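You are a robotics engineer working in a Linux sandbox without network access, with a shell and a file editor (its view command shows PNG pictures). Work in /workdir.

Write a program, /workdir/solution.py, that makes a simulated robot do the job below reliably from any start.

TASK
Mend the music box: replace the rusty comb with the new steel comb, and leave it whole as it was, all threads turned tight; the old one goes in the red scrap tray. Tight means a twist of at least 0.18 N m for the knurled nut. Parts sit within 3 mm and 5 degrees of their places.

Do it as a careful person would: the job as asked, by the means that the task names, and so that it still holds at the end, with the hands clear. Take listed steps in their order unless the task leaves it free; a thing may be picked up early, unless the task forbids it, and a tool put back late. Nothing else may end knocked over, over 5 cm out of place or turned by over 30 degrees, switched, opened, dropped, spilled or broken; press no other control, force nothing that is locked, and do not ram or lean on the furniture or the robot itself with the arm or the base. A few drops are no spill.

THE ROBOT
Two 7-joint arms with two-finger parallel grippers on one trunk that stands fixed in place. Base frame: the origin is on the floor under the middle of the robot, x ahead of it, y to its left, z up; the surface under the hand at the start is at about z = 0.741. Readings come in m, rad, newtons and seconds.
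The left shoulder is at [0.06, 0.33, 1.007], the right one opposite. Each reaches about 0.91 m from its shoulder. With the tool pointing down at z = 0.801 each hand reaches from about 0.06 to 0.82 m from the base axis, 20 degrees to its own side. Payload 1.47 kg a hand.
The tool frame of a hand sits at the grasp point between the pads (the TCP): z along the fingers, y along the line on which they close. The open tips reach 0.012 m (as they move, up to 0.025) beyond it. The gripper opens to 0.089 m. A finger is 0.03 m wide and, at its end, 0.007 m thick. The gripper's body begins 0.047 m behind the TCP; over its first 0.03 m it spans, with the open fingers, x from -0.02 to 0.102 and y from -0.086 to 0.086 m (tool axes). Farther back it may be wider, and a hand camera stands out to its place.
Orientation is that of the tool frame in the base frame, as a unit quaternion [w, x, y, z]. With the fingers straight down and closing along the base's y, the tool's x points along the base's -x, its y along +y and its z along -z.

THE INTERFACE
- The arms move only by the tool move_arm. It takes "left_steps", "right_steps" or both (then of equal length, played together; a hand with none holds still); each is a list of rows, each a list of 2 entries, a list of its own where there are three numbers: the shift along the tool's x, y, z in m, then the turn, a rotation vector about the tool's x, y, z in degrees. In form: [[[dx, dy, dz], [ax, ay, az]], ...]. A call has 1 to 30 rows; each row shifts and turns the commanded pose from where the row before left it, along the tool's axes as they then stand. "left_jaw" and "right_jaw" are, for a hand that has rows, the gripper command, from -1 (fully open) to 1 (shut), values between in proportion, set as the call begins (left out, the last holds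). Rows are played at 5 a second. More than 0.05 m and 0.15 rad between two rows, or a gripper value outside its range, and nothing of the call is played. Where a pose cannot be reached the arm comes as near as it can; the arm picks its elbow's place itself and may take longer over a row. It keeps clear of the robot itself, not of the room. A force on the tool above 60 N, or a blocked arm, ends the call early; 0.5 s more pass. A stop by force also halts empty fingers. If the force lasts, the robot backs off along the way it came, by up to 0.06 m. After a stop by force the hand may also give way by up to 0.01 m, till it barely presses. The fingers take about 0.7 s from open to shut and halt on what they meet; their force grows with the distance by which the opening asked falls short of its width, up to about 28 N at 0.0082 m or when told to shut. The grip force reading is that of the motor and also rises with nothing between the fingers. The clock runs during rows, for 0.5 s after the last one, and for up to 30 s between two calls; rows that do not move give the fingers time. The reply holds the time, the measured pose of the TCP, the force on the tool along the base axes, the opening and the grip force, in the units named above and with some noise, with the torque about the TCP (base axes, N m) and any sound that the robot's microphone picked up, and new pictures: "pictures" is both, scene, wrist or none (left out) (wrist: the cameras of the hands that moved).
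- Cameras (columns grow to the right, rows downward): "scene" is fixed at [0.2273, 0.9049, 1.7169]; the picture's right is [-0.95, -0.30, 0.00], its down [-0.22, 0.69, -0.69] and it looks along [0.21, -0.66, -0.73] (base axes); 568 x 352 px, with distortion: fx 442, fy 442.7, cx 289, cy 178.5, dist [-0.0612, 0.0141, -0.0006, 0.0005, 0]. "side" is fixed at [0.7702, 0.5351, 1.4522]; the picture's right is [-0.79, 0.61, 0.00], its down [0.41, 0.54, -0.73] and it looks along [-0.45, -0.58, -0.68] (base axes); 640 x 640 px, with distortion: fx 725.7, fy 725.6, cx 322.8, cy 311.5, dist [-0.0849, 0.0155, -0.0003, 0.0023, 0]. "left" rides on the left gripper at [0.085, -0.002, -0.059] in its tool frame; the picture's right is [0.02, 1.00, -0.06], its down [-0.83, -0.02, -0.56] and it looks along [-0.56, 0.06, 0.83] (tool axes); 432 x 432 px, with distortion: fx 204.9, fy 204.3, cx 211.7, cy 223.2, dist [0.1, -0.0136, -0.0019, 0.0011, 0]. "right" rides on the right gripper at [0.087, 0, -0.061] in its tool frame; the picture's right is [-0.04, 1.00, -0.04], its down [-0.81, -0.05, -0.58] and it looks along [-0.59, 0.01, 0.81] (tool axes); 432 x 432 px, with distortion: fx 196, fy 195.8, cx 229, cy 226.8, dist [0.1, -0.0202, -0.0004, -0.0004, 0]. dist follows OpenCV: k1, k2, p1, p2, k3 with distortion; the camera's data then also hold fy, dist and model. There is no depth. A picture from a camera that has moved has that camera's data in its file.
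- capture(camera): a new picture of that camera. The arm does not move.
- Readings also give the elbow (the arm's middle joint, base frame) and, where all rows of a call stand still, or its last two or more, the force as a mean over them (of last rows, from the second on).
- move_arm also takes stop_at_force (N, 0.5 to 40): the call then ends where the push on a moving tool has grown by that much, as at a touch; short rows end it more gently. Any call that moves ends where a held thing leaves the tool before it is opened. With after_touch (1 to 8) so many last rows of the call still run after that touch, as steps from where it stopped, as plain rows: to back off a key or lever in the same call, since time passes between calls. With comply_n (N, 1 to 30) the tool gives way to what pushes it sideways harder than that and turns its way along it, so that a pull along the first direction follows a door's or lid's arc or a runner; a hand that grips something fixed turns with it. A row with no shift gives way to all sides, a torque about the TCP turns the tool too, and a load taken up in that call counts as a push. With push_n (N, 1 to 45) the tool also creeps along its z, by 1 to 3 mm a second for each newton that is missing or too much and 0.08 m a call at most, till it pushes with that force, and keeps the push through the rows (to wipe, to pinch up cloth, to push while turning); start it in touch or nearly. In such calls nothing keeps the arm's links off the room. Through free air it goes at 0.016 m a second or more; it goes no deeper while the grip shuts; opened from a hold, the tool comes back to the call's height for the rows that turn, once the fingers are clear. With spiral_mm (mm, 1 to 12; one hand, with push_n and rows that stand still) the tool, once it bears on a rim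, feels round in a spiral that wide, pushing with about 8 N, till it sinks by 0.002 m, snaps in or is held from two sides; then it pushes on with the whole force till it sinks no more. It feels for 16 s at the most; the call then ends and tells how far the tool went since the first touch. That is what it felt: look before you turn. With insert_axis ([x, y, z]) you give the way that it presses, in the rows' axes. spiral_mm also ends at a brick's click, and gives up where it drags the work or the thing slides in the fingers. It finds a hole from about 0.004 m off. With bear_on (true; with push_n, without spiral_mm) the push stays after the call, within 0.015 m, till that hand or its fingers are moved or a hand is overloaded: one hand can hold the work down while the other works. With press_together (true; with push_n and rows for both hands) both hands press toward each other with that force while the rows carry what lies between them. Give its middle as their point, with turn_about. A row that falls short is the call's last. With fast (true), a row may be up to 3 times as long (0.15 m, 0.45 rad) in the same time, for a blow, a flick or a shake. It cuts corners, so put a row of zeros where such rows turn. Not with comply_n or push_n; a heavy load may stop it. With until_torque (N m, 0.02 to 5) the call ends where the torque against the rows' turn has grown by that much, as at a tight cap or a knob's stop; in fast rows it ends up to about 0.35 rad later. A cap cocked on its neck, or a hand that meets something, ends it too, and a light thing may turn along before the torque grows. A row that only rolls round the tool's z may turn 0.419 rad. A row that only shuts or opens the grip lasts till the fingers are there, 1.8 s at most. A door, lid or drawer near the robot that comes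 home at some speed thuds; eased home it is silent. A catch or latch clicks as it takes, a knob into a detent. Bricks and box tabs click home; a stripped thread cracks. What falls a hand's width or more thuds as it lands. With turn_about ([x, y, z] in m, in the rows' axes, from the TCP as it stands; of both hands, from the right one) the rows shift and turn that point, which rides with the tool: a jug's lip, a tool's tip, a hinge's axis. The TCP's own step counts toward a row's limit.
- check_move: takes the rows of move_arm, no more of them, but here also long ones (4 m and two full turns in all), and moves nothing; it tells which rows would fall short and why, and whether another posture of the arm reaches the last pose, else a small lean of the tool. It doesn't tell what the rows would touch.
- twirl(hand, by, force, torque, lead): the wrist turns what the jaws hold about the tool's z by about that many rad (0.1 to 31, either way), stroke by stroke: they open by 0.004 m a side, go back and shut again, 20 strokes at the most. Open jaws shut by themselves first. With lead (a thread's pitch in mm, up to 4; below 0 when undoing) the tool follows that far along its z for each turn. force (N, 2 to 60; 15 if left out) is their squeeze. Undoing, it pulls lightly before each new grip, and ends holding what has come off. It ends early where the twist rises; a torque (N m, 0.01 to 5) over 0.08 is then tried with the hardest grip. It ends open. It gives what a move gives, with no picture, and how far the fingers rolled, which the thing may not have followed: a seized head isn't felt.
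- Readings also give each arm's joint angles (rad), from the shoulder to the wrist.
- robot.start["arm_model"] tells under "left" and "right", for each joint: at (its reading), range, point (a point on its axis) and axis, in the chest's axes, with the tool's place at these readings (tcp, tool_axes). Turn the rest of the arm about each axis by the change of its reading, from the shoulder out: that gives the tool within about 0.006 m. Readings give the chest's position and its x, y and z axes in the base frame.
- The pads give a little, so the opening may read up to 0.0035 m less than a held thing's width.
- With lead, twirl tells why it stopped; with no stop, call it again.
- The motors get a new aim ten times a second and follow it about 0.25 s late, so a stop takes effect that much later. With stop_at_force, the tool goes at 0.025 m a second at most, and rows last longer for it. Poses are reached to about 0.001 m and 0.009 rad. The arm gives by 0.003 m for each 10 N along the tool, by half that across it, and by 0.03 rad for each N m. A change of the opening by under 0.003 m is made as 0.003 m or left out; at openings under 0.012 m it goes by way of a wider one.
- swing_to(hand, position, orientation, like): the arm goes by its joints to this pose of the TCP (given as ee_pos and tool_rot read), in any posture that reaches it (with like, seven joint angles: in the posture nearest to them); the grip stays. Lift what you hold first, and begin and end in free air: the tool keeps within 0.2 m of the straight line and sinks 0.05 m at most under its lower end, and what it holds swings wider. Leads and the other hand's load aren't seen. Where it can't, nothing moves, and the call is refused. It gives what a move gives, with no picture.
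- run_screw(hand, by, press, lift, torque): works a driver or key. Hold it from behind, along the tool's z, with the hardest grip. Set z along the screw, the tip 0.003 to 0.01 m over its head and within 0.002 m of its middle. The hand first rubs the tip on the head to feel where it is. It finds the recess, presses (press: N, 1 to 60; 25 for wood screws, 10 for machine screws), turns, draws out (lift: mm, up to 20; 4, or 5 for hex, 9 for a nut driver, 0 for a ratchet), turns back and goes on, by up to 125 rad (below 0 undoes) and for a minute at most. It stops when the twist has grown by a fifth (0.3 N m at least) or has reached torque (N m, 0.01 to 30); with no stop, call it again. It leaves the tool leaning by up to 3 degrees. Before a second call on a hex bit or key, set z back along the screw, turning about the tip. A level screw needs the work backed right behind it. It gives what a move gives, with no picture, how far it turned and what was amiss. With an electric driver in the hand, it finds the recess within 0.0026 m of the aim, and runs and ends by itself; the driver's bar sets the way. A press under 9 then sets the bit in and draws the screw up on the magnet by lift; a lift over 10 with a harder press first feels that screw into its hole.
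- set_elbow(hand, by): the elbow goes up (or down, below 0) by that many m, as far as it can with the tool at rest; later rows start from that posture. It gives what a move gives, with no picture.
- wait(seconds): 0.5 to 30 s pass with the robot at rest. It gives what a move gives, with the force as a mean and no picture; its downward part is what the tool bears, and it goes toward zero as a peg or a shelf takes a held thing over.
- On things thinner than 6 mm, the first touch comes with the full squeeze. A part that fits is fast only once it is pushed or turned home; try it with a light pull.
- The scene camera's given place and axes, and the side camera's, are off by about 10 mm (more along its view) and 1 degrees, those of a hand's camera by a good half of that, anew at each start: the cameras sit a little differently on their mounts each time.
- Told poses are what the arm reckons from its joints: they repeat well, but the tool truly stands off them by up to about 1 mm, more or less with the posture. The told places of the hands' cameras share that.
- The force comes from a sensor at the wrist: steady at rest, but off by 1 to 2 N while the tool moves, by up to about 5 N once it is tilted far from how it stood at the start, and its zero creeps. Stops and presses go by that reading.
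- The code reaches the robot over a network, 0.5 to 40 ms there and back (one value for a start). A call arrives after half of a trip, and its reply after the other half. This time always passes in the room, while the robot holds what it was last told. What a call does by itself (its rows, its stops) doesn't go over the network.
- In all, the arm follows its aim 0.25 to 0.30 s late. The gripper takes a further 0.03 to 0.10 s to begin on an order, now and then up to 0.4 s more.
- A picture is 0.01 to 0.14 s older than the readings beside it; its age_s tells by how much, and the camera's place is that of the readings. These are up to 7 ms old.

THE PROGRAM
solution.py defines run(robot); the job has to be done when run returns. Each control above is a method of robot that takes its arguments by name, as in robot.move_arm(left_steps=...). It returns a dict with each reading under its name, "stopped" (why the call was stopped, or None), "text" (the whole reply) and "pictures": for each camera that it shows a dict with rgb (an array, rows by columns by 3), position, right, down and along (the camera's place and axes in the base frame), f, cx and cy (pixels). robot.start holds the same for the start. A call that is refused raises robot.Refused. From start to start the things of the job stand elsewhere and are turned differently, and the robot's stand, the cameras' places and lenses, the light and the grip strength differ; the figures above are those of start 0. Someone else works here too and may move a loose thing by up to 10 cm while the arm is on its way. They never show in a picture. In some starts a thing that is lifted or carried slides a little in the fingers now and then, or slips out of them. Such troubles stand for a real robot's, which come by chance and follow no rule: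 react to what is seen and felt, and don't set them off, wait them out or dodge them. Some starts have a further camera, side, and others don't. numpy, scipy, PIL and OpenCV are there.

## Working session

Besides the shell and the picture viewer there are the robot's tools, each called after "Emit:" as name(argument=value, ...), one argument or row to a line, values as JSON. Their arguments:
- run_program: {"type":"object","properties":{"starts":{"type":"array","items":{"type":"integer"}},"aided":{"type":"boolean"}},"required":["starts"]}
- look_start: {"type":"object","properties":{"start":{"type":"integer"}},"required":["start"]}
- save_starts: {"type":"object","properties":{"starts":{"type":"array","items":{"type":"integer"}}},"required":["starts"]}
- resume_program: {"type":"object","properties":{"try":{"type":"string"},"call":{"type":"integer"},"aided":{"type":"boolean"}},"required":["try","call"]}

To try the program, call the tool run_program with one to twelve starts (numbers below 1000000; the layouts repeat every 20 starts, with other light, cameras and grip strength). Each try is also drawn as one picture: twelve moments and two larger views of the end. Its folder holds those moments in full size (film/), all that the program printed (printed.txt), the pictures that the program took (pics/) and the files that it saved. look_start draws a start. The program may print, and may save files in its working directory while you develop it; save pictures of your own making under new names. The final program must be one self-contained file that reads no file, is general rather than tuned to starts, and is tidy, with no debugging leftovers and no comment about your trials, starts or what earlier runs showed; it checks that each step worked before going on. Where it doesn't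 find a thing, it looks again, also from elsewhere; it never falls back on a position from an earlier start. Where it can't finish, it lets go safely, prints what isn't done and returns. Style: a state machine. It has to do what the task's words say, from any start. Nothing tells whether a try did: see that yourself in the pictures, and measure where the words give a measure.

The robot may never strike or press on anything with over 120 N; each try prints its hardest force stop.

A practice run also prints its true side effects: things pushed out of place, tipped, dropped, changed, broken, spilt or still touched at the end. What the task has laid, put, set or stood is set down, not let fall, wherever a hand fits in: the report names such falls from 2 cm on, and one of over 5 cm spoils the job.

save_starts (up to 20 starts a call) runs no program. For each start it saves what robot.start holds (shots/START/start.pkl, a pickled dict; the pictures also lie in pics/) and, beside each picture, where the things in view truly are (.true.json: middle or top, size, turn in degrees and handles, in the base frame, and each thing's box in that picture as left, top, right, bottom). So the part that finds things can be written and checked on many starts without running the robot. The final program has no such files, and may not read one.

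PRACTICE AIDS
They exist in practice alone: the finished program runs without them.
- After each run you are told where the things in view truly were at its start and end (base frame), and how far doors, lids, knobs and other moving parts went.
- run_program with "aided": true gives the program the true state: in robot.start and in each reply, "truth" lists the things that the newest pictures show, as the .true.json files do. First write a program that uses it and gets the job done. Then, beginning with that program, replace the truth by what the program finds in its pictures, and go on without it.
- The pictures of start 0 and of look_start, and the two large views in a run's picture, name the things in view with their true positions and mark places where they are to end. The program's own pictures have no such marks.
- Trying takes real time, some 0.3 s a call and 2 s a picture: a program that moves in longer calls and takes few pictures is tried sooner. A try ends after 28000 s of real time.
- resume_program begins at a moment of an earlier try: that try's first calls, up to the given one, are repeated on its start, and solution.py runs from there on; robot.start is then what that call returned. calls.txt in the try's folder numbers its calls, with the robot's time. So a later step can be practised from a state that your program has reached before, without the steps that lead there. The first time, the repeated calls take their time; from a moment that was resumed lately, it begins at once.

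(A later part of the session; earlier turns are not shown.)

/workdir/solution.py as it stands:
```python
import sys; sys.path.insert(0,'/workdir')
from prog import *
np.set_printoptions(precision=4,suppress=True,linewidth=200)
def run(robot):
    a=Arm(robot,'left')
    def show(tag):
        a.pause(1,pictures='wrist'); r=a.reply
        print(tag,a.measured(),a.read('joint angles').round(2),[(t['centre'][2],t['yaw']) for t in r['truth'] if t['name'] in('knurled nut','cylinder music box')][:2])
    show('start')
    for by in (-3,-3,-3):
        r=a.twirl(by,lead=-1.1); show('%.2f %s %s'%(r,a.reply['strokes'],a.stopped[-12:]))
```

```bash
cd /workdir && cat src/e_job.py
```

```text
# ---------------------------------------------------------------- the workshop

class Workshop:
    """What is known of the bench, and the moves that keep clear of it."""

    def __init__(self, robot):
        self.arms = [Arm(robot, "left"), Arm(robot, "right")]
        self.box = self.scale = self.tray = self.bench = None
        self.parts = []
        self.held = None
        self.grip = None

    @property
    def table(self):
        return self.box.p[2]

    def place_box(self, box):
        self.box = box
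        for part in self.parts:
            if part.on_studs:
                part.pose = box @ part.seat

    def solids(self, without=None):
        parts = [(part.pose, part.solid) for part in self.parts
                 if part.pose is not None and part not in (without, self.held)]
        return [(self.box, BOX_SOLID * self.scale), (self.tray.pose, self.tray.solid)] + parts

    def obstacles(self, without=None):
        return np.concatenate([pose(skin(solid)) for pose, solid in self.solids(without)] + [self.bench.leaflet])

    def load(self, view):
        """The held part, as a solid that hides things in a view."""
        if not self.held:
            return []
        return [(view.tool @ self.grip.inverse(), self.held.solid + [[-0.004], [0.004]])]

    def clearance(self, pose, solid, points):
        """How far a solid stays from the points; nothing if it dips into the table."""
        if min(pose(corners(block))[:, 2].min() for block in solid) < self.table - 0.001:
            return 0.0
        near = points[norm(points[:, :2] - pose.p[:2]) < (0.15 if pose.R[2, 2] ** 2 > 0.95 else 0.33)]
        return gap(pose, solid, near).min(initial=1.0)

    def lowest(self, aim, outer, points, margin):
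        """The lowest height for the tool at which its blocks, given by their corners, stay clear."""
        level = Pose.level([aim[0], aim[1], 0], aim[3])
        outer = level.inside(tool_pose(np.r_[aim[:2], 0, aim[3:]])(outer))
        low, high = outer.min(1) - margin, outer.max(1) + margin
        points = level.inside(points[norm(points[:, :2] - aim[:2]) < np.abs(outer[..., :2]).max() * 1.5 + margin])
        under = ((points[:, None, :2] > low[:, :2]) & (points[:, None, :2] < high[:, :2])).all(-1)
        return (np.where(under, points[:, None, 2], 0).max(0, initial=self.table) - low[:, 2]).max()

    def travel(self, goal, opening=None, margin=0.02):
        """Takes the hand to an aim, over whatever is in the way; a part is carried low."""
        arm = self.arm
        outer = [corners(block) for block in hand_solid(max(arm.opening, opening or 0))]
        if self.held:
            outer += [self.grip.inside(corners(block)) for block in self.held.solid]
            margin = 0.009
        change, points = goal - arm.aim, self.obstacles()
        count = int(max(norm(change[:2]) / 0.012, np.abs(change[3:]).sum() / 0.1)) + 2
        path = np.linspace(arm.aim, goal, count)
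        floor = np.array([self.lowest(aim, np.array(outer), points, margin) for aim in path])
        floor = np.maximum(floor, np.maximum(np.r_[floor[1:], 0], np.r_[0, floor[:-1]]))
        height = np.maximum(path[:, 2], floor)
        path[:, 2] = np.minimum(np.maximum.accumulate(height), np.maximum.accumulate(height[::-1])[::-1])
        if path[0, 2] > arm.aim[2] + 0.004:
            arm.follow(path[:1], step=0.012)
        arm.glide([*path[1:], goal], 0.012 if self.held else 0.02, opening)

    def rest(self, arm):
        goal = arm.upright([0.3, 0.42 * arm.sign, self.table + 0.3], 0.6 * arm.sign)
        if norm(arm.aim[:3] - goal[:3]) > 0.01:
            working, self.arm = self.arm, arm
            try:
                self.travel(raised(arm.aim, max(self.table + 0.2 - arm.aim[2], 0)))
                self.travel(goal)
                arm.unwind()
            finally:
                self.arm = working

    def use(self, arm):
        """Makes an arm the working one, with its camera calibrated and the other out of the way."""
        self.rest(self.arms[arm is self.arms[0]])
        self.arm = arm
        if not arm.calibrated:
            self.measure_box()

    def nearest_arm(self, point):
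        return min(self.arms, key=lambda arm: norm((point - arm.shoulder)[:2]) - 0.12 * (arm is self.arm))

    def look_down(self, point, height, yaw=None, ahead=0.05):
        """A view from above a point; ahead puts the tool beyond it, and so the camera over it."""
        arm = self.arm
        yaw = arm.upright(point, arm.aim[3] if yaw is None else yaw)[3]
        goal = arm.upright(point + UP * height + ahead * heading(yaw), yaw)
        for _ in range(20):
            if arm.reaches(goal):
                break
            outward = goal[:3] - arm.shoulder
            step = unit(outward * [1, 1, 0]) * (0.015 if norm(outward[:2]) < 0.4 else -0.015)
            goal = arm.upright(goal[:3] + step, yaw)
        goal[2] = max(goal[2], self.lowest(goal, np.array([corners(block) for block in hand_solid(0.089)]),
                                           self.obstacles(), 0.02))
        self.travel(goal, opening=None if self.held else 0.089)
        return arm.look()

    def measure_box(self, first=False):
        """Finds the box anew; a camera that isn't calibrated yet is calibrated on it."""
        arm = self.arm
        round_trip = ((30, 0.19, 0.03), (90, 0.2, 0), (90, 0.145, 0.02), (150, 0.16, 0.04), (210, 0.19, 0.04))
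        for attempt in range(4):
            middle = self.box((BOX_MIDDLE * self.scale, 0, 0))
            yaw = self.box.yaw + arm.sign * (0.4 + 0.8 * attempt)
            views = [self.look_down(middle, 0.26 + 0.02 * attempt, yaw, 0)]
            box, scale, score = find_box(views, middle, 0.28)
            if score < 0.45:
                continue
            if np.cos(box.yaw - self.box.yaw) < 0:
                box = half_turned(box, scale)
            if first:
                self.scale = scale
            self.place_box(box @ Pose((BOX_MIDDLE * (scale - self.scale), 0, 0)))
            for angle, height, ahead in round_trip:
                views.append(self.look_down(self.box.p, height, self.box.yaw + arm.sign * np.radians(angle), ahead))
            for box in (self.box, half_turned(self.box, self.scale))[:1 + first]:
                box, scale, edges, bores = calibrate(views, box, self.scale, first, not arm.calibrated, self.load)
                if edges > 0.55 and (bores > 0.6 or not first):
                    self.scale, arm.calibrated = scale, True
                    self.place_box(box)
                    return
        raise GiveUp("the music box can't be made out")

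    def check_box(self, view):
        fit = Fit([view], plate_shape(self.scale), self.box, [0.005, 0.005, 0, 0, 0, 0.03], (0.005, 0.002),
                  box_cover(self.box, self.scale) + self.load(view))
        along, across = np.abs((fit.pose.p - self.box.p) @ view.tool.R[:, :2])
        if fit.edges < 0.45 or along > 0.0035 or across > 0.002 or abs(wrap(fit.pose.yaw - self.box.yaw)) > 0.018:
            self.measure_box()
            raise Setback("the box has been moved")

    def touch(self, point, yaw):
        """Feels with shut fingers for a level face at about a point; gives how much higher it is."""
        arm = self.arm
        aim = arm.upright(point + UP * FINGER_TIP, yaw)
        self.travel(raised(aim, 0.045), opening=0.012)
        self.check_box(arm.look())
        if arm.feel(raised(aim, 0.012), 4, 0.004) or not arm.feel(raised(aim, -0.015), 3, 0.001):
            raise Setback("the fingers didn't feel what the camera saw")
        arm.pause(2)
        rise = arm.tool.p[2] - aim[2]
        arm.glide([raised(aim, 0.05)], 0.01)
        return rise

    def measure_tray(self):
        for attempt in range(4):
            view = self.look_down(self.tray.pose.p, 0.16 + 0.03 * attempt, self.arm.sign * 0.8 * attempt, 0.03)
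            solids = [(self.box, BOX_SOLID * self.scale)] + self.load(view)
            tray, score = find_tray([view], self.tray.pose.p * [1, 1, 0] + UP * self.table, 0.25, solids)
            if score < 0.4:
                continue
            moved = norm(tray.pose.p - self.tray.pose.p) > 0.035
            self.tray = tray
            if tray.refit([view], solids) > 0.55 and not moved:
                return view
        raise GiveUp("the scrap tray can't be made out")


# ---------------------------------------------------------------- the job

ASIDE, TRAY, STUDS = "aside", "into the tray", "onto the studs"
TORQUE, LEAD = 0.24, 1.1
THREAD = 0.008


class Job(Workshop):
    """The state machine. Each state is a method that gives the name of the next one."""

    def __init__(self, robot):
        super().__init__(robot)
        self.steps = []
        self.setbacks = 0
        self.overview = self.fitter = self.opening = self.goal = None

    @property
    def part(self):
        return self.steps[0][0]

    @property
    def place(self):
        return self.steps[0][1]

    def run(self, state="survey"):
        while state != "done":
            try:
                state = getattr(self, state)()
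            except (Setback, self.arm.robot.Refused) as setback:
                print(f"{state}: {setback}")
                self.setbacks += 1
                state = "recover" if self.setbacks < 15 else "give_up"
            except GiveUp as reason:
                print(reason)
                state = "give_up"

    # ---- finding the things

    def survey(self):
        for x, y, z in ((0.38, 0.2, 1.1), (0.46, 0.17, 1.15), (0.32, 0.26, 1.15)):
            views = []
            for arm in self.arms:
                arm.follow([arm.upright([x, y * arm.sign, z], 0)], opening=0.089)
            for arm in self.arms:
                views.append(arm.look())
            centre = np.array([0.45, 0, TABLE_GUESS])
            self.box, self.scale, box_score = find_box(views, centre, (0.3, 0.5))
            self.tray, tray_score = find_tray(views, centre, (0.3, 0.6), [(self.box, BOX_SOLID * self.scale)])
            if box_score > 0.42 and tray_score > 0.42:
                self.tray.refit(views)
                self.bench = Bench(views, self.table, self.solids())
                self.overview = views
                return "calibrate"
        raise GiveUp("the music box or the scrap tray isn't in sight")

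    def calibrate(self):
        self.arm = self.fitter = self.nearest_arm(self.box.p)
        self.rest(self.arms[self.arm is self.arms[0]])
        self.measure_box(first=True)
        scale = self.scale
        nuts = [make_nut("left nut", scale, STUD_Y), make_nut("right nut", scale, -STUD_Y)]
        bar, old, new = make_bar(scale), make_comb("rusty comb", "rust", scale), make_comb("steel comb", "steel", scale)
        self.parts = [*nuts, bar, old, new]
        for part in (*nuts, bar, old):
            part.on_studs = True
        self.place_box(self.box)
        rise = self.touch(self.box((0, 0, NUT_SEAT * scale)), self.box.yaw + self.arm.sign * np.pi / 2)
        self.arm.mount[:3] += self.arm.look().told.R.T @ UP * rise
        self.place_box(self.box.shifted(UP * rise))
        self.tray.pose.p[2] = self.table
        new.pose = self.spot_steel_comb(self.overview)
        new.sure = False
        self.steps = [(nuts[0], ASIDE), (nuts[1], ASIDE), (bar, ASIDE), (old, TRAY),
                      (new, STUDS), (bar, STUDS), (nuts[0], STUDS), (nuts[1], STUDS)]
        return "begin_step"

    def spot_steel_comb(self, views):
        grid = level_grid(np.array([0.48, 0, self.table + 0.006]), (0.28, 0.6), 0.002)
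        outline = scaled(rectangle(-0.025, 0.025, -0.055, 0.055, 0), self.scale)
        solids = [(pose, solid + [[-0.005], [0.005]]) for pose, solid in self.solids()]
        best = search(views, [outline], grid, np.radians(np.arange(-90, 90, 4)), greyness, solids,
                      self.bench.at(self.bench.inset, grid) > 0.02)
        return peaks(best, grid, 1, 0.05)[0][1].shifted(-UP * 0.006)

    def begin_step(self):
        self.setbacks = 0
        if not self.steps:
            return "finish"
        print(f"{self.part.name} {self.place}")
        if self.place == TRAY:
            self.use(self.nearest_arm(self.tray.pose.p))
            self.measure_tray()
        elif self.part.metal == "steel":
            self.use(self.fitter)
            self.measure_box()
        return "locate" if self.part.sure else "search"

    def end_step(self):
        self.steps.pop(0)
        return "begin_step"

    def search(self):
        """Looks for the part round where it was last, then farther out."""
        part = self.part
        last = part.pose.p * [1, 1, 0] + UP * self.table
        for dx, dy, height in ((0, 0, 0.17), (0, 0, 0.22), (-0.1, 0, 0.2), (0, 0.14, 0.2), (0, -0.14, 0.2),
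                               (0.1, 0, 0.2)):
            centre = last + [dx, dy, 0]
            self.use(self.nearest_arm(centre))
            view = self.look_down(centre, height, self.arm.aim[3] + (height > 0.21))
            fits = self.candidates(part, view, centre)
            if fits:
                part.pose, part.sure = fits[0].pose, True
                return "locate"
        raise GiveUp(f"the {part.name} isn't in sight")

    def candidates(self, part, view, centre):
        shape, solids = part.shape, self.solids(part)
        outline = np.concatenate([shape.outline] + [circle(*hole, shape.bore, 12) for hole in shape.holes])
        yaws = [0] if part.round else part.pose.yaw + np.radians(np.arange(-90, 90, 3))
        fits = []
        for level in (0, PLATE_TOP * self.scale):
            grid = level_grid(centre + UP * (level + part.height), 0.19, 0.0012)
            free = np.all([gap(other.pose, other.solid, grid) > 0.004 for other in self.parts
                           if other is not part and other.sure], 0)
            best = search([view], [outline[outline[:, 0] < part.width]], grid, yaws, None, solids, free)
            for _, pose, _ in peaks(best, grid, 4, 0.02):
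                for flip in (0, np.pi)[:1 + part.toothed]:
                    start = pose @ Pose.level(-UP * part.height, flip)
                    fits.append(Fit([view], shape, start, [0.003, 0.003, 0.001, 0, 0, 0 if part.round else 0.05],
                                    (0.003, 0.0015), solids))
        fits = [fit for fit in fits if part.borne_out(fit) and part.looks_right(view, fit.pose)]
        return sorted(fits, key=lambda fit: -fit.edges - 0.5 * fit.holes)

    def locate(self):
        """Chooses a grip, and looks closely on the way to it."""
        part = self.part
        arm, grip, self.opening = self.choose_grip(part)
        self.use(arm)
        aim = arm.aim_at(part.pose @ grip)
        views = [] if part.on_studs else [self.look_down(part.pose.p, 0.14, aim[3])]
        self.travel(self.hover(aim), opening=self.opening)
        views.append(arm.look())
        if part.on_studs:
            self.check_box(views[0])
        else:
            fit = Fit(views, part.shape, part.pose, [0.005, 0.005, 0.002, 0, 0, 0 if part.round else 0.05],
< truncated lines 319-337 >
...le in angles:
            for slide in slides[:1 if part.on_studs else None]:
                for rise in (0, 0.25 * part.height)[:1 if part.on_studs else None]:
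                    for spare in (0.014, 0.008):
                        place = slide * heading(angle) + UP * (part.grip_height + rise + FINGER_TIP)
                        yield (20 * abs(slide) + 60 * rise + 0.1 * (spare < 0.01),
                               Pose(place, turn(UP * angle) @ DOWN), part.width + spare)

    def choose_grip(self, part):
        points, best = self.obstacles(part), (np.inf, None)
        for cost, grip, opening in sorted(self.grips(part), key=lambda option: option[0]):
            if cost > best[0]:
                break
            room = self.clearance(part.pose @ grip, hand_solid(opening), points)
            for arm in self.arms if room > 0.0015 else ():
                aim = arm.aim_at(part.pose @ grip)
                if not arm.reaches(aim):
                    continue
                total = cost + 60 * max(0.008 - room, 0) + 0.3 * (arm is not self.arm)
                total += 0.03 * abs(arm.twist(aim) - 2.2) + 3 * max(-0.1 - arm.sign * aim[1], 0)
                if self.place != ASIDE:
                    goal = self.final_pose(part, arm, grip, points)
                    total += 1.5 if goal is None else 0.02 * abs(arm.aim_at(goal @ grip)[3] - aim[3])
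                if total < best[0]:
                    best = (total, (arm, grip, opening))
        if best[1] is None:
            raise GiveUp(f"the {part.name} can't be reached")
        return best[1]

    def final_pose(self, part, arm, grip, points):
        """Where the part ends this step if it is held so, or None if the arm can't get it there."""
        if self.place == TRAY:
            middle = part.solid[:, :, 0].min() / 2 + part.solid[:, :, 0].max() / 2
            poses = [self.tray.pose @ Pose.level(UP * TRAY_FLOOR, flip) @ Pose((shift - middle, 0, 0))
                     for flip in (0, np.pi) for shift in (0.006,)]
        elif norm(grip.p[:2]) > 0.004 or grip.R[2, 2] > -0.998:
            return None
        elif part.round:
            yaws = self.box.yaw + arm.sign * np.pi / 2 - grip.yaw + np.array([0, 0.5, -0.5])
            poses = [Pose.level(self.box(part.seat.p), yaw) for yaw in yaws]
        else:
            poses = [self.box @ part.seat]
        for pose in poses:
            if arm.reaches(arm.aim_at(pose @ grip)):
                return pose
        return None

    def parking_pose(self, part, points):
        """A free place nearby, from which the part can be taken straight to its end."""
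        arm, bench = self.arm, self.bench
        now = arm.tool @ self.grip.inverse()
        size = norm(part.solid[..., :2]).max()
        spots = bench.grid[::3, ::3] * [1, 1, 0] + UP * self.table
        spots = spots[(bench.room[::3, ::3] > size + 0.015) & (bench.inset[::3, ::3] > size + 0.035)]
        costs = norm(spots - now.p) + 1.5 * np.maximum(0.14 - bench.at(bench.inset, spots), 0)
        costs += 1.5 * np.maximum(self.box.inside(spots)[:, 0] - 0.03, 0) + np.maximum(-arm.sign * spots[:, 1], 0)
        plain = [grip for cost, grip, _ in self.grips(part) if cost == 0]
        hand, fallback = hand_solid(part.width + 0.016), None
        for spot in spots[np.argsort(costs)]:
            if norm((points - spot)[:, :2]).min() < 0.045:
                continue
            for change in sorted(np.radians(np.arange(-180, 180, 15)), key=abs):
                pose = Pose.level(spot, now.yaw + change)
                aim = arm.aim_at(pose @ self.grip)
                if (not arm.reaches(aim) or abs(arm.twist(aim) - np.pi) > 2.55
                        or self.clearance(pose, part.solid, points) < 0.035
                        or self.clearance(pose @ self.grip, hand, points) < 0.015):
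                    continue
                fallback = fallback or pose
                if self.place == ASIDE or any(
                        other.reaches(other.aim_at(pose @ grip)) and self.final_pose(part, other, grip, points)
                        and self.clearance(pose @ grip, hand, points) > 0.01
                        for other in self.arms for grip in plain):
                    return pose
        if fallback is None:
            raise GiveUp(f"there is no room for the {part.name}")
        return fallback

    # ---- taking a part

    def holding(self, part):
        return abs(self.arm.opening - part.width) < 0.004

    def measure_grip(self, view):
        """Updates where the part sits in the fingers; gives False if it isn't seen there."""
        part = self.held
        pose = view.tool @ self.grip.inverse()
        slack = [0.0005, 0.0005, 0.005, 0, 0, 0] if part.round else [0.005, 0.005, 0.005, 0, 0, 0.02]
        fit = Fit([view], part.shape, pose, slack, (0.007, 0.003, 0.0015))
        if fit.holes < 0.45:
            return False
        if norm((fit.pose.p - pose.p)[:2]) < 0.0015:
            slack[:2] = 0.0003, 0.0003
            fit = Fit([view], part.shape, Pose([*pose.p[:2], fit.pose.p[2]], fit.pose.R), slack, (0.002, 0.0015))
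        self.grip = fit.pose.inverse() @ view.tool
        return True

    def grasp(self):
        part, arm = self.part, self.arm
        aim = arm.aim_at(part.pose @ self.grip)
        arm.settle(self.hover(aim))
        if arm.feel(aim, 5, 0.004):
            part.sure = False
            raise Setback(f"the fingers met something on the way to the {part.name}")
        if part.round and part.on_studs:
            return "unscrew"
        arm.pause(4, opening=0)
        if not self.holding(part):
            part.sure = False
            raise Setback(f"the {part.name} isn't between the fingers")
        self.held, self.grip = part, part.pose.inverse() @ arm.tool
        if not part.on_studs and not self.measure_grip(arm.look()):
            self.held, part.sure = None, False
            raise Setback(f"the {part.name} doesn't sit right in the fingers")
        return "lift"

    def unscrew(self):
        """Undoes the nut till a light pull lifts it."""
        nut, arm = self.part, self.arm
        rolled = 0
        for _ in range(12):
            rolled += arm.twirl(-16 if rolled < 25 else -6, lead=-LEAD)
            if "nothing" in arm.stopped:
                break
            if "come off" in arm.stopped or (arm.stopped or rolled > 25) and self.comes_up():
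                self.held, self.grip = nut, Pose(UP * (nut.grip_height + FINGER_TIP), DOWN)
                return "lift"
        nut.sure = False
        raise Setback(f"the {nut.name} didn't come off")

    def comes_up(self):
        arm = self.arm
        seated = arm.aim
        arm.pause(4, opening=0)
        resting = arm.force()
        if not arm.feel(raised(seated, 0.006), 7, 0.001) and resting[2] - arm.force()[2] < 3.5:
            return True
        arm.follow([seated], step=0.002)
        arm.pause(3, opening=self.opening)
        return False

    def lift(self):
        part, arm = self.part, self.arm
        underside = (arm.tool @ self.grip.inverse()).p[2]
        height = self.table + STUD_TIP * self.scale + 0.012 - underside if part.on_studs else 0.012
        top = raised(arm.aim, height)
        for _ in range(4):
            if not arm.feel(top, 12, 0.003):
                part.on_studs = False
                return "carry"
            top[:2] += self.ease(np.zeros(3))
        raise Setback(f"the {part.name} sticks")

    def ease(self, resting):
        """Gives way to the sideways force on the tool; gives the shift."""
        shift = np.clip((self.arm.force() - resting)[:2] * 0.0003, -0.001, 0.001)
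        self.arm.follow([self.arm.aim + np.r_[shift, 0, 0, 0, 0]])
        return shift

    # ---- bringing it to its place

    def carry(self):
        part, arm = self.part, self.arm
        seen = self.measure_grip(arm.look())
        points = self.obstacles()
        self.goal = None
        if self.place == TRAY or (self.place == STUDS and seen):
            self.goal = self.final_pose(part, arm, self.grip, points)
        if self.goal is None:
            self.goal, state = self.parking_pose(part, points), "set_aside"
            height = 0.016
        elif self.place == TRAY:
            state, height = "scrap", TRAY_RIM + 0.009
        else:
            state, height = "put_on", STUD_TIP * self.scale - part.seat.p[2] + 0.011
        aim = raised(arm.aim_at(self.goal @ self.grip), height)
        if state == "put_on":
            aim[:3] -= heading(aim[3]) * (0.03 + heading(aim[3]) @ (aim[:3] - self.box.p))
        self.travel(aim)
        return state

    def set_down(self):
        """Lowers the part to the goal till it touches, lets go, and gives a view of it."""
        part, arm = self.held, self.arm
        above, aim = arm.aim, arm.aim_at(self.goal @ self.grip)
        touched = arm.feel(raised(aim, -0.008), 3, 0.0015)
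        if not touched or arm.tool.p[2] > aim[2] + 0.008:
            arm.follow([above], step=0.005)
            raise Setback(f"the {part.name} found no level place")
        part.pose = Pose([*(arm.tool @ self.grip.inverse()).p[:2], self.goal.p[2]], self.goal.R)
        return self.let_go()

    def let_go(self):
        arm = self.arm
        arm.pause(3, opening=self.held.width + 0.01)
        self.held = None
        arm.glide([raised(arm.aim, 0.05)], 0.008)
        return arm.look()

    def lies_there(self, part, view):
        fit = Fit([view], part.shape, part.pose, [0.003, 0.003, 0, 0, 0, 0 if part.round else 0.04],
                  (0.004, 0.002), self.solids(part))
        part.sure = part.borne_out(fit)
        if part.sure:
            part.pose = fit.pose
        return part.sure

    def set_aside(self):
        part = self.part
        self.measure_grip(self.arm.look())
        if not self.lies_there(part, self.set_down()):
            raise Setback(f"the {part.name} doesn't lie as it was put")
        return "end_step" if self.place == ASIDE else "locate"

    def scrap(self):
        part, view = self.part, self.arm.look()
        self.measure_grip(view)
        rim = Fit([view], self.tray.shape, self.tray.pose, [0.003, 0.003, 0, 0, 0, 0.03], (0.004, 0.002),
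                  [(self.box, BOX_SOLID * self.scale)] + self.load(view))
        if rim.edges < 0.45 or norm(rim.pose.p - self.tray.pose.p) > 0.004:
            self.measure_tray()
            raise Setback("the tray has been moved")
        self.lies_there(part, self.set_down())
        view = self.measure_tray()
        if not self.lies_there(part, view) or not self.tray.holds(part):
            raise Setback(f"the {part.name} isn't in the tray")
        return "end_step"

    def put_on(self):
        """Threads the part onto the studs, feeling for them if it lands on their tips."""
        part, arm = self.part, self.arm
        self.check_box(arm.look())
        tips = STUD_TIP * self.scale - part.seat.p[2]
        arm.glide([raised(arm.aim_at(self.goal @ self.grip), tips + 0.011)], 0.012)
        if not self.measure_grip(arm.look()):
            raise Setback(f"the {part.name} doesn't sit right in the fingers")
        home = arm.aim_at(self.goal @ self.grip)
        arm.settle(raised(home, tips + 0.004))
        resting = arm.force()
        for _ in range(5):
            arm.feel(np.r_[arm.aim[:2], home[2] - 0.004, home[3:]], 6, 0.0015)
            height = arm.tool.p[2] - home[2]
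            if height < (tips - 0.0045 if part.round else 0.0025):
                part.on_studs, part.pose = True, self.box @ part.seat
                if part.round:
                    self.ease(resting)
                    return "tighten"
                self.let_go()
                return "end_step"
            if height > tips - 0.0045 and not self.grope(resting):
                break
            self.ease(resting)
        arm.follow([np.r_[arm.aim[:2], home[2] + tips + 0.011, home[3:]]], step=0.003)
        self.measure_box()
        raise Setback(f"the {part.name} won't go onto the studs")

    def grope(self, resting):
        """Slides the part round on the studs' tips under a light push; gives True once it sinks."""
        arm = self.arm
        pressed, level = raised(arm.aim, -0.0025), arm.tool.p[2]
        for radius, count in ((0, 1), (0.0012, 6), (0.0024, 10)):
            for offset in circle(0, 0, 0, radius, count)[:, :3]:
                arm.follow([pressed + np.r_[offset, 0, 0, 0]], step=0.001)
                if arm.force()[2] - resting[2] < 2.5 and arm.tool.p[2] < level - 0.0012:
                    return True
        return False

    def tighten(self):
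        """Runs the nut down till it takes the torque."""
        nut, arm = self.part, self.arm
        x, y, _ = (arm.tool @ self.grip.inverse()).p
        arm.pause(3, opening=nut.width + 0.01)
        self.held = None
        arm.settle(np.r_[x, y, nut.pose.p[2] + THREAD * self.scale + nut.grip_height + FINGER_TIP, arm.aim[3], 0, 0])
        rolled = 0
        while rolled < 55 and not (rolled and arm.stopped):
            rolled += 0.01 + arm.twirl(16, lead=LEAD if rolled < 40 else 0.1, torque=TORQUE)
        slipped = re.search(r"slip, at about ([\d.]+)", arm.stopped)
        nut.tight = "rose to the torque" in arm.stopped or bool(slipped and float(slipped[1]) > 0.21)
        arm.glide([raised(arm.aim, 0.04)], 0.008)
        return "check_nut"

    def check_nut(self):
        """A cocked nut takes the torque too, but it stands proud of its seat."""
        nut = self.part
        rise = self.touch(nut.pose((0, 0, nut.height)), self.box.yaw + self.arm.sign * np.pi / 2)
        if not nut.tight or abs(rise) > 0.0025:
            nut.tight, nut.sure = False, rise > -0.0025
            raise Setback(f"the {nut.name} isn't tight on its seat")
        return "end_step"

    # ---- trouble, and the end

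    def recover(self):
        arm = self.arm
        arm.pause(2)
        if self.held and self.holding(self.held):
            return "carry"
        if self.held:
            lost, self.held = self.held, None
            lost.pose, lost.sure, lost.on_studs = arm.tool @ self.grip.inverse(), False, False
        arm.pause(3, opening=max(arm.opening + 0.008, 0.03))
        arm.glide([raised(arm.aim, max(self.table + 0.15 - arm.aim[2], 0))], 0.01)
        if self.setbacks > 1:
            self.rest(arm)
        if not self.steps:
            return "survey"
        if self.part.tight:
            return "check_nut"
        return "locate" if self.part.sure else "search"

    def finish(self):
        for arm in self.arms:
            self.rest(arm)
        print("The music box is mended.")
        return "done"

    def give_up(self):
        print("Not done:", ", ".join(f"{part.name} {place}" for part, place in self.steps) or "the whole job")
        for arm in self.arms:
            self.rest(arm)
        return "done"


def run(robot):
    Job(robot).run()
```

```bash
cd /workdir && sed -n 312,345p src/e_job.py; cat devwrap.py dev_solution.py drop_data.py; cat lv.py vw.py ed.py build.py
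```

```text
        views = [] if part.on_studs else [self.look_down(part.pose.p, 0.14, aim[3])]
        self.travel(self.hover(aim), opening=self.opening)
        views.append(arm.look())
        if part.on_studs:
            self.check_box(views[0])
        else:
            fit = Fit(views, part.shape, part.pose, [0.005, 0.005, 0.002, 0, 0, 0 if part.round else 0.05],
                      (0.004, 0.002, 0.0015), self.solids(part))
            if not part.borne_out(fit) or fit.holes < 0.55:
                part.sure = False
                raise Setback(f"the {part.name} isn't where it was")
            part.pose = fit.pose
        self.grip = grip
        return "grasp"

    def hover(self, aim):
        outer = np.array([corners(block) for block in hand_solid(self.opening)])
        return raised(aim, max(0.045, self.lowest(aim, outer, self.obstacles(), 0.015) - aim[2]))

    # ---- planning

    def grips(self, part):
        """Ways to hold a part, as (cost, tool pose in its frame, opening); the plain ones cost nothing."""
        angles = np.radians(np.arange(0, 360, 15) if part.round else [90, -90])
        slides = (0, 0.008, -0.008) if part.round else (0, 0.012, -0.012, 0.024, -0.024)
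        for angle in angles:
            for slide in slides[:1 if part.on_studs else None]:
                for rise in (0, 0.25 * part.height)[:1 if part.on_studs else None]:
                    for spare in (0.014, 0.008):
                        place = slide * heading(angle) + UP * (part.grip_height + rise + FINGER_TIP)
                        yield (20 * abs(slide) + 60 * rise + 0.1 * (spare < 0.01),
                               Pose(place, turn(UP * angle) @ DOWN), part.width + spare)

    def choose_grip(self, part):
"""dev only: runs prog.Job with logging; keeps prints tiny."""
import sys,pickle,builtins,traceback,copy,os,json
sys.path.insert(0,'/workdir')
import numpy as np
np.set_printoptions(precision=4,suppress=True,linewidth=200)
import importlib.util
def load_prog(path):
    spec=importlib.util.spec_from_file_location('prog',path); m=importlib.util.module_from_spec(spec); sys.modules['prog']=m; spec.loader.exec_module(m); return m
LOG=[None]; N=[0]; REC=[]; TRUTH={}; SHORT=[]
def log(*a):
    LOG[0].write(' '.join(str(x) for x in a)+'\n'); LOG[0].flush()
class Spy:
    def __init__(s,r): s.r=r; s.start=r.start; s.Refused=r.Refused; s.t=0
    def __getattr__(s,k):
        f=getattr(s.r,k)
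        def g(**kw):
            N[0]+=1
            r=f(**kw); s.t=r.get('t',s.t)
            side=kw.get('hand') or ('left' if 'left_steps' in kw else 'right')
            if 'truth' in r:
                for t in r['truth']: TRUTH.setdefault(t['name'],[])
                for n in {t['name'] for t in r['truth']}: TRUTH[n]=[t for t in r['truth'] if t['name']==n]
            if side+'_ee_pos' in r:
                o={a:b for a,b in kw.items() if not a.endswith('steps')}
                extra=[l for l in r['text'].split('\n') if not l.startswith(('left_','right_','chest','t:','stopped','truth','left joints','right joints'))]
                log('   #%d %.1f %s %s n%d'%(N[0],s.t,k[:5],side[0],len(kw.get(side+'_steps',[]))),o,'p',r[side+'_ee_pos'],'F',r.get(side+'_mean force',r[side+'_contact_force']),'T',r[side+'_ft_torque'],'w',r[side+'_grip_width'],'j',np.round(r[side+'_joint angles'],1)[[0,1,2,6]],r['stopped'] or '',extra or '')
            return r
        return g
def state_of(job):
    j=copy.copy(job); d=dict(j.__dict__); robots=[a.robot for a in job.arms]; replies=[a.reply for a in job.arms]
    for a in job.arms: a.robot=None; a.reply={k:v for k,v in a.reply.items() if k not in('pictures',)}
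    try: return pickle.dumps(d)
    finally:
        for a,r,q in zip(job.arms,robots,replies): a.robot=r; a.reply=q
def main(robot,path='/workdir/prog.py',patch=None,resume=None):
    import shutil; shutil.copy(path,'prog_used.py')
    P=load_prog('prog_used.py'); LOG[0]=open('log.txt','w'); spy=Spy(robot)
    def say(*a):
        log('SAY',*a); SHORT.append(' '.join(map(str,a)))
    P.print=say
    look=P.Arm.look
    def look2(a):
        v=look(a); v.call=N[0]
        REC.append(dict(call=N[0],hand=a.side,pic=a.reply['pictures'][a.side],p=v.tool.p,R=v.tool.R,w=a.opening,mount=a.mount.copy(),truth=a.reply.get('truth'),state=STATE[0],held=job.held.name if job.held else None))
        log('      view',N[0],'aim',a.aim,'err',((a.measured()-a.aim)*1e3).round(1),'twist model %.2f true %.2f'%(a.twist(a.aim),a.read('joint angles')[6]+np.pi))
        return v
    P.Arm.look=look2
    init=P.Fit.__init__
    def init2(f,views,shape,pose,slack,*a,**k):
        init(f,views,shape,pose,slack,*a,**k)
        if STATE[0]!='search' or f.edges>0.5: log('      fit',[getattr(v,'call',0) for v in views],'n%d h%d'%(len(shape.outline),len(shape.holes)),f.pose.p,'yaw %.1f tilt %.1f'%(np.degrees(f.pose.yaw),np.degrees(f.pose.tilt)),'d',((f.pose.p-pose.p)*1e3).round(1),'e %.2f h %.2f'%(f.edges,f.holes))
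    P.Fit.__init__=init2
    cal=P.calibrate
    def cal2(views,*a):
        r=cal(views,*a); log('      calib',r[0].p,'%.2f s %.4f'%(np.degrees(r[0].yaw),r[1]),'e %.2f h %.2f'%r[2:4],views[0].mount); return r
    P.calibrate=cal2
    touch=P.Workshop.touch
    def touch2(*a):
        r=touch(*a); log('NOTE rise %.1f'%(r*1e3)); return r
    P.Workshop.touch=touch2
    grope=P.Job.grope
    def grope2(j,*a):
        n=N[0]; r=grope(j,*a); log('NOTE grope',r,(N[0]-n)//2); return r
    P.Job.grope=grope2
    STATE=['']; SAVES={}
    job=P.Job(spy); state='survey'
    if resume:
        N[0]=resume[1]; state,blob=pickle.load(open(resume[0]+'/saves.pkl','rb'))[resume[1]]
        job.__dict__.update(pickle.loads(blob))
        for a in job.arms: a.robot=spy
    if patch: patch(P,job,log)
    for name in P.STATES if hasattr(P,'STATES') else 'survey calibrate begin_step end_step search locate grasp unscrew lift carry set_aside scrap put_on tighten recover finish give_up reorient inspect check_nut'.split():
        if hasattr(P.Job,name):
            def wrap(name,f):
                def g(self):
                    STATE[0]=name; tr=''
                    if self.steps:
                        key={'clamp bar':'brass clamp bar','left nut':'knurled nut','right nut':'knurled nut'}.get(self.part.name,self.part.name)
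                        tr=[(t.get('centre'),t.get('yaw'),t.get('tilt')) for t in TRUTH.get(key,[])]
                    log('STATE',name,'call',N[0],'t',spy.t,tr,'grip',None if self.grip is None else (self.grip.p*1e3).round(1))
                    if name in('begin_step','put_on','recover','search','tighten','carry'):
                        ov=self.__dict__.pop('overview',None); SAVES[N[0]]=(name,state_of(self))
                        if ov: self.overview=ov
                    return f(self)
                return g
            setattr(P.Job,name,wrap(name,getattr(P.Job,name)))
    try: job.run(state)
    except Exception: log(traceback.format_exc()); SHORT.append(traceback.format_exc()[-400:])
    pickle.dump(REC,open('views.pkl','wb')); pickle.dump(SAVES,open('saves.pkl','wb'))
    print('|'.join(s[:70] for s in SHORT if not s.endswith(('aside','onto the studs','into the tray')) or ':' in s)[-150:])
import sys; sys.path.insert(0,'/workdir')
import devwrap
def run(robot): devwrap.main(robot)
import sys; sys.path.insert(0,'/workdir')
import devwrap, numpy as np
def patch(P,job,log):
    rng=np.random.default_rng(int(abs(job.arms[0].aim[:3].sum())*1e5))
    def carry(self):
        part,arm=self.part,self.arm
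        self.measure_grip(arm.look())
        side=rng.uniform(-1,1)*np.radians(100)+np.pi
        if part.toothed: side=(1 if part.metal=='steel' else -1)*np.radians(rng.uniform(50,170))
        d=P.heading(side); edge=min(0.13/abs(d[1]),(0.044 if d[0]<0 else .1)/abs(d[0]))+(0.01 if part.round else 0.03)
        p=part.seat.p*[1,1,0]+d*edge*rng.uniform(0.03,1)
        pose=self.box@P.Pose.level(p+P.UP*(P.STUD_TIP*self.scale+0.011),rng.normal()*P.norm(p)*3)
        aim=arm.aim_at(pose@self.grip)
        if part.round: aim[3]=arm.aim[3]-0.3*arm.sign
        self.travel(aim)
        log('NOTE drop',part.name,pose.p.round(4).tolist(),'at',p.round(3))
        arm.pause(8,opening=part.width+0.006)
        return after(self)
    def after(self):
        part,arm=self.part,self.arm
        self.held=None; part.pose=None; part.on_studs=False; part.sure=False
        arm.glide([P.raised(arm.aim,0.04)])
        self.measure_box(); self.steps.pop(0)
        if not self.steps or self.steps[0][1]==P.STUDS and self.part.metal!='steel': return 'done'
        if self.place==P.TRAY: self.steps[0]=(self.part,P.ASIDE)
        return 'locate' if self.part.sure else 'search'
    rec=P.Job.recover
    def recover(self):
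        if self.held and not self.holding(self.held):
            log('NOTE drop',self.part.name,self.arm.tool.p.tolist(),'real'); return after(self)
        return rec(self)
    P.Job.carry=carry; P.Job.recover=recover
def run(robot): devwrap.main(robot,patch=patch)
"""lv.py rundir from to : compact log by call range;  lv.py rundir : SAY/STATE only"""
import sys,re,glob
d=glob.glob('/workdir/runs/'+sys.argv[1].replace(':','_start'))[0]
L=open(d+'/log.txt').read().split('\n'); n=0
def short(l):
    l=re.sub(r'\[?"(left|right) joints allow[^"]*"\]?','',l)
    l=re.sub(r'stopped in row (\d+) \(\w+ hand\): the force on the tool changed.*',r'TOUCH\1',l)
    l=re.sub(r'(\d\.\d{4})\d+',r'\1',l)
    for a,b in (("{'pictures': 'wrist'}",'pic'),("'",""),('move_ ',''),('stop_at_force','saf'),('left_',''),('right_',''),(' {}',''),(',',''),('hand: left ',''),('hand: right ',''),('fingers rolled','rolled')): l=l.replace(a,b)
    l=re.sub(r'(?<![\d])0\.(?=\d)','.',l); l=re.sub(r' +',' ',l).replace('[ ','[').replace(' ]',']')
    return l[:230]
for l in L:
    m=re.match(r'\s+#(\d+)',l)
    if m: n=int(m.group(1))
    if len(sys.argv)==2:
        if l.startswith(('SAY','Trace','  File','NOTE')) or 'Error' in l: print(n,l[4:130])
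    elif int(sys.argv[2])<=n<=int(sys.argv[3]):
        if l.strip().startswith('view') and 'v' not in sys.argv[4:]: continue
        if 'T' not in sys.argv[4:]: l=re.sub(r' T \[[^\]]*\]','',l)
        print(short(l))
import pickle,glob,sys,numpy as np,cv2
from prog import *
from mont import rgbm
np.set_printoptions(precision=4,suppress=True,linewidth=200)
_c={}
def recs(run):
    if run not in _c: _c[run]={d['call']:d for d in pickle.load(open(glob.glob('/workdir/runs/'+run.replace(':','_start'))[0]+'/views.pkl','rb'))}
    return _c[run]
def mk(d): 
    v=View(d['pic'],d['mount'].copy(),Pose(d['p'],d['R']),d['w']); return v
def get(run,call): return mk(recs(run)[call])
def draw(v,pts,col=(0,255,0),k=2,im=None):
    if im is None: im=cv2.resize(v.image.astype(np.uint8),None,fx=k,fy=k,interpolation=cv2.INTER_CUBIC)
    uv=v.project(pts) if pts.shape[-1]==3 else pts
    for u in uv.reshape(-1,2): cv2.circle(im,(int((u[0]+.5)*k),int((u[1]+.5)*k)),1,col,-1)
    return im
if __name__=='__main__':
    ims=[]
    for a in sys.argv[1:]:
        if ':' in a: run=a; continue
        a=str(min(recs(run),key=lambda c:abs(c-int(a)))); im=recs(run)[int(a)]['pic']['rgb'].copy(); cv2.putText(im,run+' '+a,(2,14),0,.5,(255,255,255),1); ims.append(im)
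    rgbm(ims,'v/a.png',min(3,len(ims)),1)
def edit(path,*pairs):
    s=open('/workdir/src/'+path).read()
    for a,b in pairs:
        if isinstance(a,tuple):
            i=s.index(a[0]); j=s.index(a[1],i+1) if a[1] else len(s); s=s[:i]+b+s[j:]
        else:
            assert s.count(a)==1,(s.count(a),a); s=s.replace(a,b)
    open('/workdir/src/'+path,'w').write(s)
import glob
open('/workdir/prog.py','w').write(''.join(open(f).read() for f in sorted(glob.glob('/workdir/src/*.py'))))
```

```bash
cd /workdir; ls runs | head -100; du -sh runs; df -h . | tail -1
```

```text
002_start0
003_start0
004_start0
005_start0
006_start21
006_start22
006_start23
006_start25
006_start26
006_start27
006_start28
006_start31
006_start32
006_start36
006_start38
006_start39
007_start0
007_start21
007_start27
007_start32
008_start21
009_start0
010_start0
011_start0
011_start21
011_start22
011_start23
011_start25
011_start26
011_start27
011_start31
011_start32
011_start36
011_start38
011_start39
012_start1
012_start10
012_start13
012_start14
012_start15
012_start17
012_start2
012_start3
012_start4
012_start5
012_start8
012_start9
013_start15
2.4G	runs
/dev/vda        252G  3.9G   78G   5% /
```

```bash
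cd /workdir && python3 build.py && cp prog.py solution.py
```

```text
(no output)
```

Emit:
run_program(
  starts=[46],
)

```text
start 46: the program ran to its end; ended at 1185 s after 259 calls; force stops 0; side effects: none; picture: runs/014_start46/film.png
truly, at the start (base frame, m): cylinder music box middle [0.313, 0.06, 0.772], turned -91.0 degrees; steel comb middle [0.498, 0.06, 0.736], turned -15.0 degrees; brass clamp bar middle [0.284, 0.06, 0.798], turned -91.0 degrees; knurled nut middle [0.284, 0.093, 0.81], turned -91.0 degrees; knurled nut middle [0.283, 0.027, 0.811], turned 157.0 degrees; rusty comb middle [0.3, 0.06, 0.788], turned -91.0 degrees; red scrap tray top [0.401, -0.296, 0.734], turned -102.0 degrees; red scrap tray middle [0.401, -0.296, 0.742], turned -102.0 degrees; leaflet middle [0.719, 0.0, 0.863], turned -103.0 degrees
truly, at the end (base frame, m): cylinder music box middle [0.312, 0.06, 0.772], turned -91.0 degrees; steel comb middle [0.299, 0.06, 0.788], turned -92.0 degrees; brass clamp bar middle [0.283, 0.06, 0.798], turned -92.0 degrees; knurled nut middle [0.284, 0.094, 0.81], turned -48.0 degrees; knurled nut middle [0.282, 0.028, 0.81], turned -112.0 degrees; rusty comb middle [0.407, -0.296, 0.74], turned -102.0 degrees; red scrap tray top [0.401, -0.296, 0.734], turned -102.0 degrees; red scrap tray middle [0.401, -0.296, 0.742], turned -102.0 degrees
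left nut aside
right nut aside
clamp bar aside
rusty comb into the tray
steel comb onto the studs
clamp bar onto the studs
left nut onto the studs
right nut onto the studs
The music box is mended.
```

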